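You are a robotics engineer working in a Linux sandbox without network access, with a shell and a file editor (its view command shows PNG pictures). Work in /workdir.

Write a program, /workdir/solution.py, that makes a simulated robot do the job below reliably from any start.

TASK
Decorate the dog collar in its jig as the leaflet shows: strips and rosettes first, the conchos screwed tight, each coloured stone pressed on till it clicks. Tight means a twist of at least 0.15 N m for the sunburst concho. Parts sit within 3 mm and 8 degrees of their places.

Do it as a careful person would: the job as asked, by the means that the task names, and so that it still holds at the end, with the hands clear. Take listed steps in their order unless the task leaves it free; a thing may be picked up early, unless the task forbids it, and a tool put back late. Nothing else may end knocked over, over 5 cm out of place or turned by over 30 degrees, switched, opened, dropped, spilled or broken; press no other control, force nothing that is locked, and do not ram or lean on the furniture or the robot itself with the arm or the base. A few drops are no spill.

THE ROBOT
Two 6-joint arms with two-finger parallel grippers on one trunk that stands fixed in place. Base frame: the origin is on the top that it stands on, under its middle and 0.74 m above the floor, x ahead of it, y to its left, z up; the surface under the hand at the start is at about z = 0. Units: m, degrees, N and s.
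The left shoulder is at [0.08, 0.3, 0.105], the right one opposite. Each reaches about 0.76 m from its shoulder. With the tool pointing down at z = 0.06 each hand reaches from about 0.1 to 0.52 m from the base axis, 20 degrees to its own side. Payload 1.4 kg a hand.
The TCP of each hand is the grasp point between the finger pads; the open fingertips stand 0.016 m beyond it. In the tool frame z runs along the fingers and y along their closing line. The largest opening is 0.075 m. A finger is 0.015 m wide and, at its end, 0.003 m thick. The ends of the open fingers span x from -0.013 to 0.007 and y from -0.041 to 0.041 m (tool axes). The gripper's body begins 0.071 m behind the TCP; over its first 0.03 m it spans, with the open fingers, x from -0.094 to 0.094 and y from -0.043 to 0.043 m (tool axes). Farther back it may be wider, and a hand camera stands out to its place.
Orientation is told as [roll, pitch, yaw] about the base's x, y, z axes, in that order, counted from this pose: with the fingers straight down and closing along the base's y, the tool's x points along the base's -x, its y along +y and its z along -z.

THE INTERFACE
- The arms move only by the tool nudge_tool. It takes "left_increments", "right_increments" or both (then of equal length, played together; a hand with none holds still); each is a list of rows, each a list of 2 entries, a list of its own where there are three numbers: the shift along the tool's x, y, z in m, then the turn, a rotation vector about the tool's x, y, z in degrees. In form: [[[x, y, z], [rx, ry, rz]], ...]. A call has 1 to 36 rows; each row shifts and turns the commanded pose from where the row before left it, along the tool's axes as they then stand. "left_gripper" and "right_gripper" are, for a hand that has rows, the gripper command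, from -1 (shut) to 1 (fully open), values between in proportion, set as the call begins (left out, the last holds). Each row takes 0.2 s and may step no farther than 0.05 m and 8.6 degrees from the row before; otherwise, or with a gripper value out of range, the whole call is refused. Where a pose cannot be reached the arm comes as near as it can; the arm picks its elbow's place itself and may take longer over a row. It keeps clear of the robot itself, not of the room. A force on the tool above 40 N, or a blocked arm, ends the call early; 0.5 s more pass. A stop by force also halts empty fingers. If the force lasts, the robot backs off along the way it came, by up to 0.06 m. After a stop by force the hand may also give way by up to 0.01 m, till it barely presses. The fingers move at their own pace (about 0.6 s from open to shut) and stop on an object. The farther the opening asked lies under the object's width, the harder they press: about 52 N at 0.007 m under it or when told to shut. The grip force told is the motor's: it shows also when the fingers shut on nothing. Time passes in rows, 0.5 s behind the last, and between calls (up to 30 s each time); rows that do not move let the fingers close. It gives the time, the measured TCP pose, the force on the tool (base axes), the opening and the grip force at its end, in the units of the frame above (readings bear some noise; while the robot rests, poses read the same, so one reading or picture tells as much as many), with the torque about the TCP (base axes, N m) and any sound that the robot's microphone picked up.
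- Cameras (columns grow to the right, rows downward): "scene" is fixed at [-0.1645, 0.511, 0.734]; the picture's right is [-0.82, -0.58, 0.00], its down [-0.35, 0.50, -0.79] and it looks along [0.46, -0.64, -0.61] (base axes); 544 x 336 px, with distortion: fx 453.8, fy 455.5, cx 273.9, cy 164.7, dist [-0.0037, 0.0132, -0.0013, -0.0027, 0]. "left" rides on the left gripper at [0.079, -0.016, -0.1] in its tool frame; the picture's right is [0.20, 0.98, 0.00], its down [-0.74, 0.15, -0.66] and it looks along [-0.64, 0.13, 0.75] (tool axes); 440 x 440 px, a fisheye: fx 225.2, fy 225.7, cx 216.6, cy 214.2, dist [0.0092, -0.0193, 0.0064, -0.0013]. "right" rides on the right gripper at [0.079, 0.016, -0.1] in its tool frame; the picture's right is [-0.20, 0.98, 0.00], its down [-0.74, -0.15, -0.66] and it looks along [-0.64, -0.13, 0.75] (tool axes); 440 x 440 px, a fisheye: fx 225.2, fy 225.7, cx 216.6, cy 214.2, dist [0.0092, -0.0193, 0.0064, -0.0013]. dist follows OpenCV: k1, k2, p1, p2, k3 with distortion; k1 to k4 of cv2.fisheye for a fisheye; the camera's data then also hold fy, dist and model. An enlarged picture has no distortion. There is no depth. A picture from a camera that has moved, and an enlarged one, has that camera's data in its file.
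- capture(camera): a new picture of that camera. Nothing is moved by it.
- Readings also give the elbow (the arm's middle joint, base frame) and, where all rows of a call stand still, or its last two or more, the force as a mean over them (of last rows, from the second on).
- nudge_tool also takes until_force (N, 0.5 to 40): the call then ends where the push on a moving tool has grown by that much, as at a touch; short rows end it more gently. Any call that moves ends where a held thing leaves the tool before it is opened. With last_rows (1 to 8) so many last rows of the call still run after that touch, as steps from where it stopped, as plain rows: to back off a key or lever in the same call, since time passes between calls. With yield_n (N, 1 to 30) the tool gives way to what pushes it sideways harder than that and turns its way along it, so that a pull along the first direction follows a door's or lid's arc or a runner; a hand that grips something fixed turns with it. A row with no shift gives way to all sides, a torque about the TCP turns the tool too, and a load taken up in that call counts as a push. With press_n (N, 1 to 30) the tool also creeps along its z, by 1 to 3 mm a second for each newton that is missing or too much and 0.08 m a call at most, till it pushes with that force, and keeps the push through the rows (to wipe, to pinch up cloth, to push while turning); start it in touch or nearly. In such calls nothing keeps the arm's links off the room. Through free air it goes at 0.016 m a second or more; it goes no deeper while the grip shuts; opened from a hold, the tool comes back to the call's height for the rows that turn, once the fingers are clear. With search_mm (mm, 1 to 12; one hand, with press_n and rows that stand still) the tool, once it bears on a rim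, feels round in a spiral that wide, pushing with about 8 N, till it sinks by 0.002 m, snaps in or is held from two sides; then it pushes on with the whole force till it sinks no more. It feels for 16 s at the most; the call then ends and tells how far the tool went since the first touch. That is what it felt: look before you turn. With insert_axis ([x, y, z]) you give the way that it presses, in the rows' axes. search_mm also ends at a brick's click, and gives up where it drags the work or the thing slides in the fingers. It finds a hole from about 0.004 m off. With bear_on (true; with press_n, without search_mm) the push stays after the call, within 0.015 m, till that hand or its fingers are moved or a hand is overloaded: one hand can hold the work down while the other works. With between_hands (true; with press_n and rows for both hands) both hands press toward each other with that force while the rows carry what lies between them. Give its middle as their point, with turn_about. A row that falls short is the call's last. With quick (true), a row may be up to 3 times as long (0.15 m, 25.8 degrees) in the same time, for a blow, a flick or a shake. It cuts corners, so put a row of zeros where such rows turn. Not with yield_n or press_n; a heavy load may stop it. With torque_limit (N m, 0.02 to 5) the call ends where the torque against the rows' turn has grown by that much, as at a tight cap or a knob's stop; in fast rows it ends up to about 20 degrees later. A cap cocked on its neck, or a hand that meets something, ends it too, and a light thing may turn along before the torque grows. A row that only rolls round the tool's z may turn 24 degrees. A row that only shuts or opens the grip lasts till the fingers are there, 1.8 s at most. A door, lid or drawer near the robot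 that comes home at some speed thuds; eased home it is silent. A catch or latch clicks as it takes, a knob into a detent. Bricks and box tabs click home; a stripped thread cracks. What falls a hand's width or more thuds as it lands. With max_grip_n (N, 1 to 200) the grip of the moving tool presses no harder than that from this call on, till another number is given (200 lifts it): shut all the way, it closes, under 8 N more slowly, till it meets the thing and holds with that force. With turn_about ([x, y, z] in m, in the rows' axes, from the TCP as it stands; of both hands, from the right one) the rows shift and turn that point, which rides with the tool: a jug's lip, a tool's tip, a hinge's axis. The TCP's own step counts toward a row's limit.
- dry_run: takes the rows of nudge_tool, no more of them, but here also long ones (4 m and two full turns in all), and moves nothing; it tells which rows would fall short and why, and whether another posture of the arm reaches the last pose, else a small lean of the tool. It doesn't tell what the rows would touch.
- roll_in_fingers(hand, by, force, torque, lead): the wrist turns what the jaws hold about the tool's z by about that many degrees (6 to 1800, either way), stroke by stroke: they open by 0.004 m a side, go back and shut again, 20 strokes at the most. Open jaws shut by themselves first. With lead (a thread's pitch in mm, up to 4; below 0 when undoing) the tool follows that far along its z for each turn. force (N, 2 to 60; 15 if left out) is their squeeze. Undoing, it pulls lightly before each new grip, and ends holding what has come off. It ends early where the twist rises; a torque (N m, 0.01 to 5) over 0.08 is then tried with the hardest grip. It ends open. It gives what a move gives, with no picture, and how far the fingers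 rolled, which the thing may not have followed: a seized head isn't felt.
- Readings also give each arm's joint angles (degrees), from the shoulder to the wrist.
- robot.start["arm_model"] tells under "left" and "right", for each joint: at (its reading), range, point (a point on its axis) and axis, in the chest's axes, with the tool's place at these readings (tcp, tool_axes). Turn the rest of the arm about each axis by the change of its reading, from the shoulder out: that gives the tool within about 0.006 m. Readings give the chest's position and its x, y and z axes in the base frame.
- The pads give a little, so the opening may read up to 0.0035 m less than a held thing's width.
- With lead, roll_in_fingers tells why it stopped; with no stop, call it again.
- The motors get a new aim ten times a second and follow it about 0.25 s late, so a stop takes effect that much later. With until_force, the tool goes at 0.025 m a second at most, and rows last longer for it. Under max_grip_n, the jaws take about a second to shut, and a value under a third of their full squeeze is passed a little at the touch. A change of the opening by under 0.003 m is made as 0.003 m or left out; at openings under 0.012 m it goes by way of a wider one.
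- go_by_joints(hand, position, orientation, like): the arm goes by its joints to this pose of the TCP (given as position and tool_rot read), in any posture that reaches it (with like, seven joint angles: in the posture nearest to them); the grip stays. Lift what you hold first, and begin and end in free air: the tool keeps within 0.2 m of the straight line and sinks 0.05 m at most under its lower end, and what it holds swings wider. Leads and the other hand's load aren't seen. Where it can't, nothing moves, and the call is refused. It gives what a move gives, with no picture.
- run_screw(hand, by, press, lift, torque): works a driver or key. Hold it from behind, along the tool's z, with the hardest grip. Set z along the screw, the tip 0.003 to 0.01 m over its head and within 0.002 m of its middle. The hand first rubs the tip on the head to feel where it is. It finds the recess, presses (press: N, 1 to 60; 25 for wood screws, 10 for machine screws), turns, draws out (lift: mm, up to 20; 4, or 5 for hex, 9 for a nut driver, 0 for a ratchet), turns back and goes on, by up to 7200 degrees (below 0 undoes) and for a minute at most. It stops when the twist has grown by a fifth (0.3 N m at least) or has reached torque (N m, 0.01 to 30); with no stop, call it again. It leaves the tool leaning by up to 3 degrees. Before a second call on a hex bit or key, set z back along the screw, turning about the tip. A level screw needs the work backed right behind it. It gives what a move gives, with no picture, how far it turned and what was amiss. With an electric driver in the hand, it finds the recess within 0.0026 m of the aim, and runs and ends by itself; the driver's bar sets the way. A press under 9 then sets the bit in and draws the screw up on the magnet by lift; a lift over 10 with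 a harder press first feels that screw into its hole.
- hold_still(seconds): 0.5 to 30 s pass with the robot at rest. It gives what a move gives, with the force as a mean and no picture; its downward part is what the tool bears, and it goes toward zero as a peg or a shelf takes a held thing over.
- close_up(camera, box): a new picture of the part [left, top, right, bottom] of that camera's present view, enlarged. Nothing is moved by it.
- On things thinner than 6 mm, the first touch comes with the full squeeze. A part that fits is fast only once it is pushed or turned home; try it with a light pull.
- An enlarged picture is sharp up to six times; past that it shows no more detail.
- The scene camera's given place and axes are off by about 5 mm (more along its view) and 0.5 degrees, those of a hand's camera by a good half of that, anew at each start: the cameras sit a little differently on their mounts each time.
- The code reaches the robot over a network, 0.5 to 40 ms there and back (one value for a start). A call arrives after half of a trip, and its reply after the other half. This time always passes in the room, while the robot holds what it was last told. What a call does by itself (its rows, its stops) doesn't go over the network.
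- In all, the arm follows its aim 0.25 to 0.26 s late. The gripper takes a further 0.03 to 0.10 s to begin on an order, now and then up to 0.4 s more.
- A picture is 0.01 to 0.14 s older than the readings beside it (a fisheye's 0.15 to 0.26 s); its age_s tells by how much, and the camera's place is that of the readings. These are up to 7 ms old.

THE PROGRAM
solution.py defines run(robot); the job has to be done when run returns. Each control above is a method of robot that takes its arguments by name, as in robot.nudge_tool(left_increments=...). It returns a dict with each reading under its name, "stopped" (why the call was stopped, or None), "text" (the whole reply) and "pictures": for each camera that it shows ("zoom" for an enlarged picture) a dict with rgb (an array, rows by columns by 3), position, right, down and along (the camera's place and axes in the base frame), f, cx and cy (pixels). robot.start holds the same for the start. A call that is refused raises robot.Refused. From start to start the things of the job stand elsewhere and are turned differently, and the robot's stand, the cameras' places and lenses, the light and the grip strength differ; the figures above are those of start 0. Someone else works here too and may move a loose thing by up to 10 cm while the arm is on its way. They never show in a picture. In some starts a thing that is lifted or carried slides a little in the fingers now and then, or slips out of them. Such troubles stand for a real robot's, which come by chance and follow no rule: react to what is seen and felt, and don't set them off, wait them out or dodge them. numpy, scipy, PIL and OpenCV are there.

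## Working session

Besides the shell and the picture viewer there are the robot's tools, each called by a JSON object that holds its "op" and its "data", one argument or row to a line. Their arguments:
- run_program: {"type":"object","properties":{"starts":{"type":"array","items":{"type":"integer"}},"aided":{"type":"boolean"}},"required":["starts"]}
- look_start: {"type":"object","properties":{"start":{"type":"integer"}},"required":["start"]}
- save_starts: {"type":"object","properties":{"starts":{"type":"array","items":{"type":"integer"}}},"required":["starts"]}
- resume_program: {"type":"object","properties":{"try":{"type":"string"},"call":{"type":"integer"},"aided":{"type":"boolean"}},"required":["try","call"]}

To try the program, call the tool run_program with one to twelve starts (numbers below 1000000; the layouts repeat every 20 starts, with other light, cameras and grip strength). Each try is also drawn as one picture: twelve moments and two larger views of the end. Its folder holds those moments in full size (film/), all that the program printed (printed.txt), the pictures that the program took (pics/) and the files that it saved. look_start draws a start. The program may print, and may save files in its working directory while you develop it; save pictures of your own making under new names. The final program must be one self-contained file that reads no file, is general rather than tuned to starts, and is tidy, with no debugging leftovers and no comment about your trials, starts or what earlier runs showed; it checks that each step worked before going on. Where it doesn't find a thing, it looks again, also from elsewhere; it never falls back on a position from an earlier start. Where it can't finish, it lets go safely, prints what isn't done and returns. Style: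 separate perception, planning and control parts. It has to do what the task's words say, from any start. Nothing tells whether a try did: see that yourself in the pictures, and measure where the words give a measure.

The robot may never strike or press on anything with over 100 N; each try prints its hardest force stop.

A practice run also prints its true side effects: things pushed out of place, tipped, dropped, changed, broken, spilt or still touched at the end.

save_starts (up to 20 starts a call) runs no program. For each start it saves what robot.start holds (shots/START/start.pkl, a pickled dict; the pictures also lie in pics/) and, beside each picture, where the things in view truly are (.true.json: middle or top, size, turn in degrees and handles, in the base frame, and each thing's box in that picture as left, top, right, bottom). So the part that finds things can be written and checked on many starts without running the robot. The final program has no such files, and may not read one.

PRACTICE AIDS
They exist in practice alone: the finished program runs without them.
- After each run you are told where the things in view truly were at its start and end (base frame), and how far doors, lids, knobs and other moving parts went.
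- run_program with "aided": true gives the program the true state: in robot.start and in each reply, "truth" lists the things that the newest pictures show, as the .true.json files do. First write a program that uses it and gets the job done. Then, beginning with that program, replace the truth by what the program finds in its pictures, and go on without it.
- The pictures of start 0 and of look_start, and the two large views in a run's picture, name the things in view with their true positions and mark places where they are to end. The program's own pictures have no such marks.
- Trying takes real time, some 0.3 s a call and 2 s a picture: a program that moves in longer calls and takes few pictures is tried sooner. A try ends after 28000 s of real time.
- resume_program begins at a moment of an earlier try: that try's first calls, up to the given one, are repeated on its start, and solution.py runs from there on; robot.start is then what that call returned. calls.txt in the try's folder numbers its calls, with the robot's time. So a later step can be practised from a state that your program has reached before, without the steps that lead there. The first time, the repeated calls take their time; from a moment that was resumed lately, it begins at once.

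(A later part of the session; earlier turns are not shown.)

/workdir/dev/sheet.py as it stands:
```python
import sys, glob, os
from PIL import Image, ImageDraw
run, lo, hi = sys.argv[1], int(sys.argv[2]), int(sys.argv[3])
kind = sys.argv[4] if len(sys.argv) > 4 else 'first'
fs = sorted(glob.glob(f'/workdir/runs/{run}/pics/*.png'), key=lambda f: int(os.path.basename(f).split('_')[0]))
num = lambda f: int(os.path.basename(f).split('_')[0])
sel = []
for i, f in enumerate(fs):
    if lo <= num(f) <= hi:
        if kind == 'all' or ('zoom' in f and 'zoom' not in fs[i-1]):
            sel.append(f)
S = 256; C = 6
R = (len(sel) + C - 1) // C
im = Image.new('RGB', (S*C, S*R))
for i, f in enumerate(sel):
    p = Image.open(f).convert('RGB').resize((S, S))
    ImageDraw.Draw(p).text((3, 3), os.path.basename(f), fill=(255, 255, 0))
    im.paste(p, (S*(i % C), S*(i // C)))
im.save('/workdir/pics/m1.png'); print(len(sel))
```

```bash
cd /workdir; grep -v "discover" runs/033_start214/verbose.txt | sed -n '40,175p' | cut -c1-210
```

```text
76   collar [-0.1 -0.5 -0.0 -0.0 -0.1 -0.1] 0.98
76   PART at [ 1.9  2.9 37.5] tilt 0.4
77   settle [ 0.3  0.4  0.1  0.1 -0.0  0.0] F [ 0.4  0.3 -0.1] q [-5, 8, 10, 0, 7, -7] [1, -7, -11, 3, -4, 4]
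79   look l [-0.2 -0.2 -0.1  0.0 -0.0 -0.1] 0.98
79   held firm 0.9 [-0.2  0.0  0.2  0.1 -0.1 -0.0] [ 0.1  0.1 14.8]
79   collar [-0.2 -0.5  0.2  0.1 -0.2 -0.1] 1.00
79   PART at [ 0.3  0.0 24.3] tilt 0.1
81   glide [ 0.1 -0.4  1.2 -0.1 -0.0  0.1] F [ 0.6  0.8 -0.3] q [-2, -2, -9, 17, -1, 6] [1, -7, -11, 3, -4, 4]
83   look l [-0.3 -0.4  0.2  0.1  0.1 -0.1] 0.93
83   held firm 0.87 [ 0.1 -0.0 -0.1 -0.0 -0.2  0.0] [ 0.1  0.1 14.6]
83   collar [-0.4 -0.4  0.3  0.2 -0.3  0.0] 0.95
83   PART at [-0.0 -0.7 16.0] tilt 0.2
87   look l [ 0.2 -1.2 -1.1 -0.2 -0.2 -0.1] 0.84
87   collar [-0.2 -0.5  0.1  0.1 -0.3 -0.1] 0.86
87   on strip [-0.3 -0.5 -0.5  0.0 -0.1 -0.0] 0.93
87 DONE the black strip +128 mm from the middle t=120 real=224
87 GRASP strip -0.128 ('right', 'black strip [110.5 -98.2   8.0] t0', '[110.5 -98.2  24.5] [97  0  0]', 0.0357, 2.7) 0.3s
88   travel l 3 [  8.0 400.0 140.0] [0 0 0] err [ 2.3  0.6 -1.2]
89   travel r 3 [110.5 -98.2  49.5] [97  0  0] err [ 0.8 -0.3  7.7]
92   look r [ 1.2 -2.8 -1.5 -1.3  0.1 -0.2] 0.89
92   refresh True black strip [109.1 -99.3   8.0] t0
92 GRASP strip -0.128 ('right', 'black strip [109.1 -99.3   8.0] t0', '[109.1 -99.3  24.5] [96  0  0]', 0.0357, 1.4) 0.3s
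94   settle [ 0.9  0.3 -0.5  0.0 -0.0 -0.1] F [ 1.0 -0.3  0.2] q [-6, 28, -13, -3, -2, -1] [2, -15, 2, 0, 0, 4]
96   look r [-0.4  0.5 -0.3 -0.2  0.0  0.2] 0.80
96   refresh True black strip [109.2 -99.4   8.0] t0
98   glide [-0.8 -1.7  1.5 -0.3 -0.0  0.0] F [-1.1 -0.4  0.8] q [-3, -12, 4, 39, 28, -8] [2, -15, 2, 0, 0, 4]
99   glide [-0.6 -0.4  3.1 -0.0 -0.2  0.1] F [-0.6 -0.6  1.2] q [4, -36, -10, 46, 11, -9] [2, -15, 2, 0, 0, 4]
100   glide [-1.0 -0.7  1.5 -0.2 -0.0  0.2] F [-1.4 -1.3 -0.1] q [10, -12, 3, 36, 19, -14] [2, -15, 2, 0, 0, 4]
102   shut 15 0.0256 15.3
104 STOPPED stopped in row 8 (right hand): the held thing left the tool; the commanded pose is now the measured one time: 178.7
left_position: [0.2529, 0.3568, 0.1418]
left_tool_rot: [0.5, -3.3, -0.2]
left_force: [-0.5, 0.3, 0.1]
left_ft_torque: [0.03, -0.01, 0.0]
left_opening: 0.0307
left_gripper_force: 0.0
left_joint angles: [-13.6, -9.1, 0.0, 108.7, 77.1, 89.7, -13.8]
left_elbow: [0.0389, 0.295, 0.366]
right_p
104 TROUBLE the right hand was stopped: stopped in row 8 (right hand): the held thing left the tool; the commanded pose is now the measured one
104 PRINT the black strip -128 mm from the middle: the right hand was stopped: stopped in row 8 (right hand): the held thing left the tool; the commanded pose is now the measured one; trying again
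108   JUMP r [-0.9 -1.1 -3.6]
109   look r [-1.1  2.0 -1.0  0.0 -0.1  0.1] 0.74
110 GRASP strip -0.128 ('right', 'black strip [   2.4 -138.7   20.7] t30', '[   8.5 -162.7   34.9] [90  0 23]', 0.0317, 24.7) 12.4s
111   travel r 3 [   8.5 -162.7   59.9] [90  0 23] err [ 1.4 -0.1  4.4]
114   look r [ 2.6  0.7  0.2 -0.0 -0.2 -0.2] 0.62
114   refresh True black strip [   4.1 -123.3   20.5] t13
114 GRASP strip -0.128 ('right', 'black strip [   4.1 -123.3   20.5] t13', '[   5.9 -129.8   35.7] [90  6  6]', 0.0357, 2.5) 0.5s
115   travel r 3 [   5.9 -129.8   60.7] [90  6  6] err [0.3 1.2 1.0]
118   look r [-1.2 -1.0 -0.4  0.0  0.1 -0.1] 0.70
118   refresh True black strip [   5.9 -120.1   19.6] t19
118 GRASP strip -0.128 ('right', 'black strip [   5.9 -120.1   19.6] t19', '[   1.9 -136.1   35.1] [ 91   0 -14]', 0.0317, 4.5) 0.9s
121   settle [-0.3 -0.4  0.6  0.0  0.0  0.1] F [-0.6 -0.8 -0.1] q [7, -2, -1, 13, 2, -3] [-9, -11, 2, -4, -5, -3]
123   look r [-1.0 -0.4  1.9 -0.1  0.4  0.3] 0.73
123   refresh True black strip [   5.2 -123.2   19.4] t18
123 TROUBLE the strip doesn't lie as it seemed to
123 PRINT the black strip -128 mm from the middle: the strip doesn't lie as it seemed to; trying again
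127   JUMP r [-1.0 -1.4 -3.9]
128   look r [-0.8  0.0 -1.2  0.0 -0.3  0.2] 0.77
128 GRASP strip -0.128 ('right', 'black strip [   5.2 -123.2   19.4] t18', '[  6.5 -99.2  34.5] [-88   0  -6]', 0.0317, 23.9) 13.9s
129   travel r 3 [  6.5 -99.2  59.5] [-88   0  -6] err [ 0.9 -0.2  2.7]
132   look r [ 2.2 -1.3  1.8  0.3 -0.3 -0.5] 0.59
132   refresh True black strip [   2.7 -127.1   20.9] t30
132 GRASP strip -0.128 ('right', 'black strip [   2.7 -127.1   20.9] t30', '[   8.7 -127.1   34.5] [90  0 23]', 0.0317, 27.2) 7.3s
133   travel r 3 [   8.7 -127.1   59.5] [90  0 23] err [ 1.7 -1.1  2.0]
136   look r [ 0.8 -1.2 -2.8  0.1  0.1 -0.2] 0.65
136   refresh True black strip [   2.9 -128.0   21.1] t30
136 GRASP strip -0.128 ('right', 'black strip [   2.9 -128.0   21.1] t30', '[   8.9 -128.0   34.6] [90  0 23]', 0.0317, 27.3) 8.0s
137   settle [-0.5  0.0 -0.5  0.1  0.1  0.1] F [ 0.5 -0.3 -0.2] q [13, 7, 16, -7, -2, -7] [-11, -9, -5, 0, -2, 1]
139   look r [-0.1 -0.3  0.2  0.0  0.1  0.0] 0.63
139   refresh True black strip [   2.9 -128.2   21.0] t30
141   glide [-1.0 -1.1  3.0 -0.2  0.2 -0.2] F [0.3 0.5 1.1] q [2, -17, -21, 83, 4, 13] [-11, -9, -5, 0, -2, 1]
142   glide [-1.3 -1.7  4.7 -0.3  0.1 -0.2] F [ 0.2 -0.4  2.4] q [2, -45, -28, 114, 17, 17] [-11, -9, -5, 0, -2, 1]
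143   glide [-1.0 -1.0  1.7 -0.1  0.0 -0.3] F [ 0.3 -0.6  1.4] q [2, -24, 13, 33, 4, 23] [-11, -9, -5, 0, -2, 1]
143 TROUBLE the fingers didn't get down beside the strip
143 PRINT the black strip -128 mm from the middle: the fingers didn't get down beside the strip; trying again
147   JUMP r [-1.3 -0.7 -3.8]
148   look r [-0.6  0.4 -0.0  0.2 -0.1  0.3] 0.75
148 GRASP strip -0.128 ('right', 'black strip [   2.9 -128.2   21.0] t30', '[   8.9 -120.2   34.6] [90  0 23]', 0.0317, 31.9) 9.9s
149   travel r 1 [   8.9 -120.2   59.6] [90  0 23] err [-2.5 -2.3  0.5]
152   look r [ 0.7 -0.8  0.0 -0.0 -0.0 -0.2] 0.65
152   refresh True black strip [   2.8 -128.0   21.1] t30
152 GRASP strip -0.128 ('right', 'black strip [   2.8 -128.0   21.1] t30', '[   8.7 -120.0   34.7] [90  0 23]', 0.0317, 30.0) 14.3s
154   settle [ 0.1  0.1  0.0 -0.1  0.0 -0.0] F [1.0 0.2 0.1] q [8, 18, 4, 10, 2, 1] [-5, -13, -8, -8, 1, 5]
156   look r [-0.4  0.2 -0.4 -0.0  0.1  0.1] 0.67
156   refresh True black strip [   2.8 -128.1   21.1] t30
158   glide [-0.8 -1.5  2.4 -0.5  0.2  0.0] F [ 0.3 -0.5  1.7] q [7, 8, -22, 91, 27, 7] [-5, -13, -8, -8, 1, 5]
159   glide [-0.9 -1.0  4.0 -0.2  0.0 -0.2] F [ 0.5 -0.4  1.4] q [5, -35, -22, 97, 10, 20] [-5, -13, -8, -8, 1, 5]
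160   glide [-0.3 -1.3  1.8 -0.3  0.2 -0.1] F [0.7 0.3 0.4] q [-6, 13, -18, 72, 12, -1] [-5, -13, -8, -8, 1, 5]
162   shut 15 0.0254 12.7
163 STOPPED stopped in row 5 (right hand): the held thing left the tool; the commanded pose is now the measured one time: 413.4
left_position: [0.253, 0.357, 0.1417]
left_tool_rot: [0.6, -3.3, -0.2]
left_force: [-0.4, -0.7, 0.0]
left_ft_torque: [0.03, 0.01, -0.03]
left_opening: 0.0307
left_gripper_force: 0.0
left_joint angles: [-13.6, -9.1, 0.0, 108.7, 77.1, 89.8, -13.8]
left_elbow: [0.0389, 0.295, 0.366]
right_p
163 TROUBLE the right hand was stopped: stopped in row 5 (right hand): the held thing left the tool; the commanded pose is now the measured one
163 PRINT the black strip -128 mm from the middle: the right hand was stopped: stopped in row 5 (right hand): the held thing left the tool; the commanded pose is now the measured one; trying again
167   JUMP r [-0.9 -1.0 -3.6]
168   look r [ 0.0  1.1 -0.8 -0.0 -0.2 -0.0] 0.77
169 GRASP strip -0.128 ('right', 'black strip [   6.7 -128.9   19.4] t24', '[   8.6 -152.9   32.3] [-90   0  -6]', 0.0317, 59.3) 18.4s
170   travel r 3 [   8.6 -152.9   57.3] [-90   0  -6] err [-0.1  2.4  3.2]
173   look r [-0.5  1.1  4.5  0.3  0.0  0.2] 0.59
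173   refresh True black strip [   6.6 -128.5   19.6] t24
174 GRASP strip -0.128 ('right', 'black strip [   6.6 -128.5   19.6] t24', '[   8.4 -104.5   32.7] [-90   0  -6]', 0.0317, 54.9) 16.4s
175   travel r 3 [   8.4 -104.5   57.7] [-90   0  -6] err [-0.0 -0.6  4.4]
178   look r [ 0.3 -1.5 -1.2 -0.4 -0.1 -0.3] 0.60
178   refresh True black strip [   6.3 -128.5   19.7] t24
178 GRASP strip -0.128 ('right', 'black strip [   6.3 -128.5   19.7] t24', '[   8.2 -104.5   32.5] [-90   0  -6]', 0.0317, 57.5) 15.5s
179   settle [ 0.4  0.4 -0.3 -0.0 -0.2 -0.0] F [ 0.4 -1.0 -0.4] q [19, 11, 13, -13, 10, 11] [-11, -12, -10, 1, -3, -2]
181   look r [ 0.0  0.7 -0.2 -0.1 -0.0 -0.1] 0.59
181   refresh True black strip [   6.2 -128.5   19.7] t24
183   glide [ 0.9  1.0  2.7  0.4 -0.1  0.0] F [1.4 0.0 2.1] q [2, -8, -34, 34, -23, -12] [-11, -12, -10, 1, -3, -2]
184   glide [ 1.3  1.1  4.6  0.6 -0.5 -0.1] F [ 0.3 -0.5  3.0] q [-1, -62, -33, 43, -23, -4] [-11, -12, -10, 1, -3, -2]
185   glide [ 0.8  0.5  1.9  0.3 -0.3  0.0] F [2.2 0.6 1.3] q [5, -22, -4, 5, -5, -7] [-11, -12, -10, 1, -3, -2]
185 TROUBLE the fingers didn't get down beside the strip
185 PRINT the black strip -128 mm from the middle: the fingers didn't get down beside the strip; trying again
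189   JUMP r [-1.1 -0.6 -3.6]
190   look r [0.6 0.1 0.1 0.1 0.1 0.4] 0.64
190 GRASP strip -0.128 ('right', 'black strip [   6.2 -128.5   19.7] t24', '[   8.0 -112.5   32.4] [-90   0  -6]', 0.0317, 61.6) 14.9s
191   travel r 1 [   8.0 -112.5   57.4] [-90   0  -6] err [0.3 2.2 0.5]
194   look r [-1.1  0.4 -0.0  0.1 -0.0 -0.1] 0.62
194   refresh True black strip [   6.5 -128.5   19.7] t24
194 GRASP strip -0.128 ('right', 'black strip [   6.5 -128.5   19.7] t24', '[   8.3 -112.5   32.5] [-90   0  -6]', 0.0317, 60.3) 15.0s
195   settle [-0.2  0.0 -0.1  0.1 -0.0 -0.0] F [ 1.9 -0.8  0.4] q [9, 4, 20, -7, -2, 1] [-10, -9, -14, 3, -1, -1]
197   look r [ 0.5 -0.5  0.2 -0.2 -0.0 -0.2] 0.60
197   refresh True black strip [   6.2 -128.0   19.7] t24
199   glide [ 1.0 -0.6  3.2  0.3 -0.3 -0.0] F [ 0.3 -1.1  2.5] q [-23, -41, -20, 44, -5, -31] [-10, -9, -14, 3, -1, -1]
200   glide [ 0.9  0.1  4.9  0.3 -0.3 -0.3] F [-1.7 -1.6  3.0] q [-12, -61, -42, 81, -17, 9] [-10, -9, -14, 3, -1, -1]
201   glide [ 1.3  0.4  1.8  0.2 -0.2 -0.2] F [-0.2 -0.7  0.4] q [-6, -7, -15, 13, -12, 6] [-10, -9, -14, 3, -1, -1]
201 TROUBLE the fingers didn't get down beside the strip
201 PRINT the black strip -128 mm from the middle: the fingers didn't get down beside the strip; trying again
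```

View /workdir/runs/033_start214/film.png

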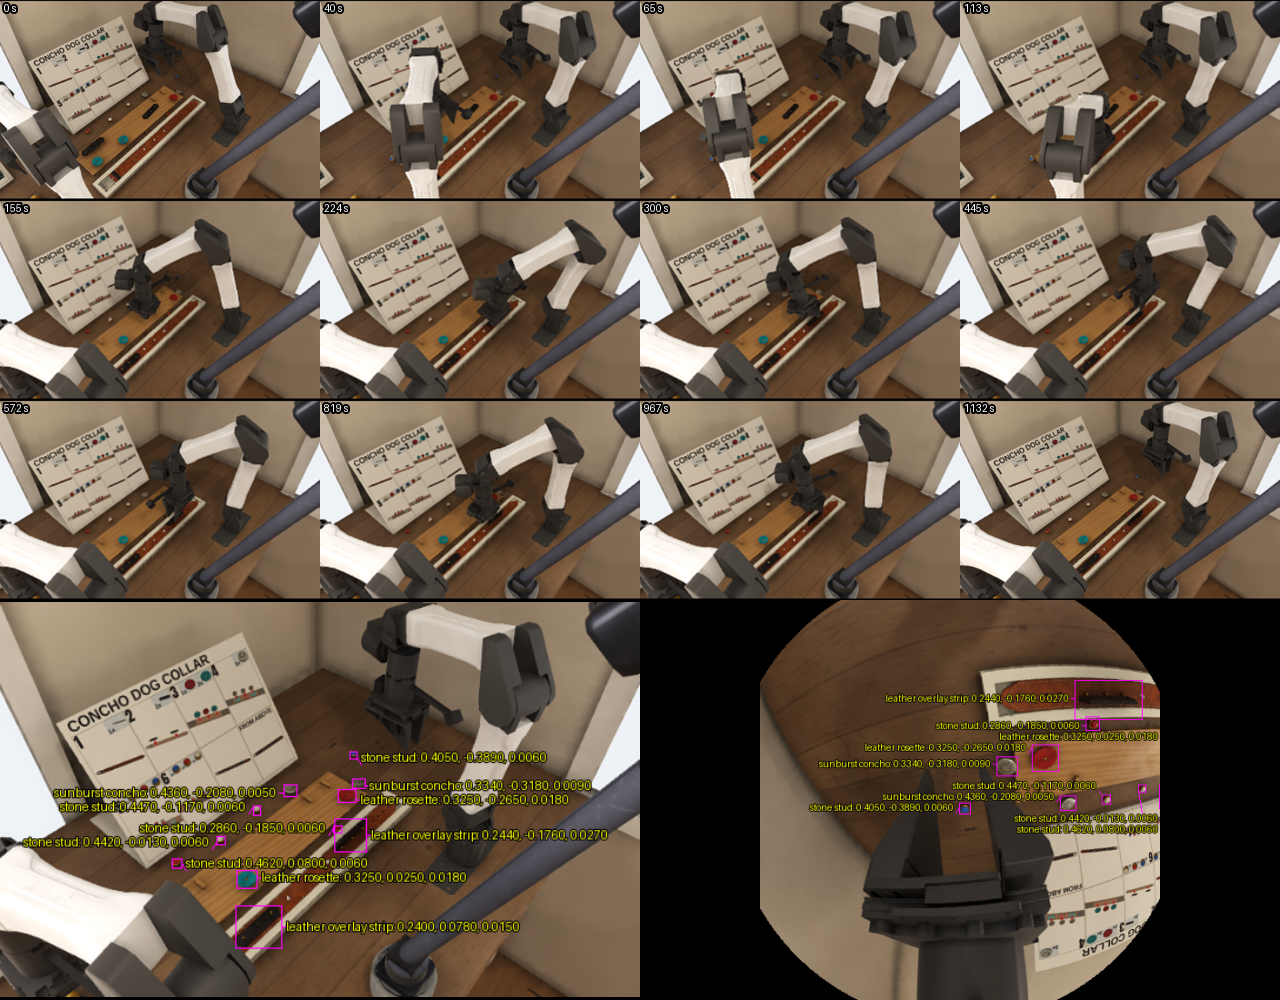

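```bash
cd /workdir && grep -v "^left_\|^right_" runs/033_start214/verbose.txt | awk '$1>=201' | grep -v "look r\|look l\|settle\|travel\|JUMP" | cut -c1-190 | head -90; python3 dev/sheet.py 033_start214 108 300
```

```text
201   glide [ 1.3  0.4  1.8  0.2 -0.2 -0.2] F [-0.2 -0.7  0.4] q [-6, -7, -15, 13, -12, 6] [-10, -9, -14, 3, -1, -1]
201 TROUBLE the fingers didn't get down beside the strip
201 PRINT the black strip -128 mm from the middle: the fingers didn't get down beside the strip; trying again
206 GRASP strip -0.128 ('right', 'black strip [   6.2 -128.0   19.7] t24', '[   8.0 -120.1   32.4] [-90   0  -6]', 0.0317, 65.8) 13.7s
210   refresh True black strip [   6.4 -128.7   19.6] t24
210 GRASP strip -0.128 ('right', 'black strip [   6.4 -128.7   19.6] t24', '[   8.2 -120.7   32.3] [-90   0  -6]', 0.0317, 66.3) 13.8s
214   refresh True black strip [   6.2 -127.9   19.7] t24
216   glide [ 0.5  0.4  3.0  0.4 -0.1 -0.1] F [-0.5  0.6  1.3] q [-19, -26, -33, 41, -28, -11] [-1, -7, -7, 10, -2, 0]
217   glide [ 0.9  1.1  4.9  0.5 -0.3  0.1] F [-0.7  0.1  3.4] q [-9, -46, -62, 68, -29, -20] [-1, -7, -7, 10, -2, 0]
218   glide [ 0.7  0.1  1.6  0.1 -0.3 -0.1] F [-0.1 -0.8  1.2] q [-2, -21, -10, 6, 6, 9] [-1, -7, -7, 10, -2, 0]
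218 TROUBLE the fingers didn't get down beside the strip
218 PRINT the black strip -128 mm from the middle: the fingers didn't get down beside the strip; trying again
224   discover stone [ 248.4 -235.8] None 0.24
224 GRASP strip -0.128 ('right', 'black strip [   6.2 -127.9   19.7] t24', '[   7.9 -135.9   32.2] [90  0  6]', 0.0317, 69.3) 15.1s
228   discover strip [   6.8 -127.9] black strip [   7.0 -128.1   19.8] t18 0.56
228   refresh True black strip [   7.0 -128.1   19.8] t18
228 GRASP strip -0.128 ('right', 'black strip [   7.0 -128.1   19.8] t18', '[   7.4 -136.1   32.6] [90  0  0]', 0.0357, 33.8) 21.3s
232   discover strip [   7.4 -128.1] black strip [   7.1 -127.8   19.0] t18 0.48
232   refresh True black strip [   7.1 -127.8   19.0] t18
234   glide [ 0.8  0.3  1.9 -0.1 -0.1  0.0] F [-0.2  0.0  1.1] q [7, 15, -38, 37, 22, 8] [-5, -9, -12, 12, -8, -10]
235   glide [ 1.0  0.1  3.7 -0.0 -0.1  0.1] F [0.7 0.7 3.5] q [0, -16, -55, 71, 20, -8] [-5, -9, -12, 12, -8, -10]
236   glide [ 0.9  0.4  1.7  0.1 -0.1  0.1] F [0.2 1.2 0.4] q [2, -2, -21, 16, 12, -6] [-5, -9, -12, 12, -8, -10]
238   shut 15 0.0067 10.2
238 TROUBLE the fingers missed the strip
238 PRINT the black strip -128 mm from the middle: the fingers missed the strip; trying again
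243 GRASP strip -0.128 ('right', 'black strip [   7.1 -127.8   19.0] t18', '[   7.6 -103.8   32.1] [90  0  0]', 0.0357, 45.9) 34.0s
247   discover strip [   7.6 -127.8] None 0.40
247   refresh False black strip [   7.1 -127.8   19.0] t18
247 GRASP strip -0.128 None 0.0s
250   discover strip [  10.8 -128.4] None 0.41
250 GRASP strip -0.128 None 0.0s
253   discover stone [148.8 191.3] None 0.32
253 GRASP strip -0.128 None 0.0s
255 GRASP strip -0.128 None 0.1s
257 GRASP strip -0.128 None 0.0s
260   discover strip [  10.3 -125.0] None 0.36
260 GRASP strip -0.128 None 0.0s
263 GRASP strip -0.128 None 0.0s
265 GRASP strip -0.128 None 0.0s
268   discover stone [245.1 108.2] None 0.29
268 GRASP strip -0.128 None 0.0s
270 GRASP strip -0.128 None 0.0s
272 GRASP strip -0.128 None 0.0s
274 GRASP strip -0.128 None 0.0s
276 GRASP strip -0.128 None 0.0s
278 GRASP strip -0.128 None 0.0s
280 GRASP strip -0.128 None 0.0s
284   discover stone [ 144.0 -153.1] None 0.29
284 GRASP strip -0.128 None 0.0s
287   discover stone [141.3 132.9] None 0.28
287 GRASP strip -0.128 None 0.0s
290   discover stone [ 133.7 -213.8] None 0.34
290 GRASP strip -0.128 None 0.0s
292 GRASP strip -0.128 None 0.0s
294 GRASP strip -0.128 None 0.0s
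297   discover stone [ 147.3 -158.7] None 0.29
297 GRASP strip -0.128 None 0.0s
300   discover stone [ 135.6 -156.9] None 0.26
300 GRASP strip -0.128 None 0.0s
303   discover strip [  12.3 -121.1] black strip [   7.0 -124.3   21.8] t23 0.43
303 GRASP strip -0.128 ('right', 'black strip [   7.0 -124.3   21.8] t23', '[  10.2 -148.4   37.3] [87  0 14]', 0.0317, 29.1) 5.6s
307   discover strip [   7.6 -124.3] None 0.42
307   refresh False black strip [   7.0 -124.3   21.8] t23
307 GRASP strip -0.128 None 0.0s
309 GRASP strip -0.128 None 0.0s
312   discover stone [ 248.4 -163.7] white stone [ 258.9 -166.8   10.9] t130 0.44
312 GRASP strip -0.128 None 0.0s
314 GRASP strip -0.128 None 0.0s
317   discover stone [ 254.3 -166.7] None 0.20
317   refresh False white stone [ 258.9 -166.8   10.9] t130
317 GRASP strip -0.128 None 0.0s
319 GRASP strip -0.128 None 0.0s
322 GRASP strip -0.128 None 0.0s
324 GRASP strip -0.128 None 0.0s
326 GRASP strip -0.128 None 0.0s
328 GRASP strip -0.128 None 0.1s
330 GRASP strip -0.128 None 0.1s
332 GRASP strip -0.128 None 0.1s
334 GRASP strip -0.128 None 0.0s
336 GRASP strip -0.128 None 0.0s
338 GRASP strip -0.128 None 0.0s
340 GRASP strip -0.128 None 0.1s
344   discover strip [  10.5 -130.7] None 0.40
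344 GRASP strip -0.128 None 0.1s
347   discover stone [ 138.2 -153.4] None 0.26
348   discover stone [147.2 130.8] None 0.33
348 GRASP strip -0.128 None 0.2s
350 GRASP strip -0.128 None 0.1s
352 GRASP strip -0.128 None 0.0s
354 GRASP strip -0.128 None 0.1s
25
```

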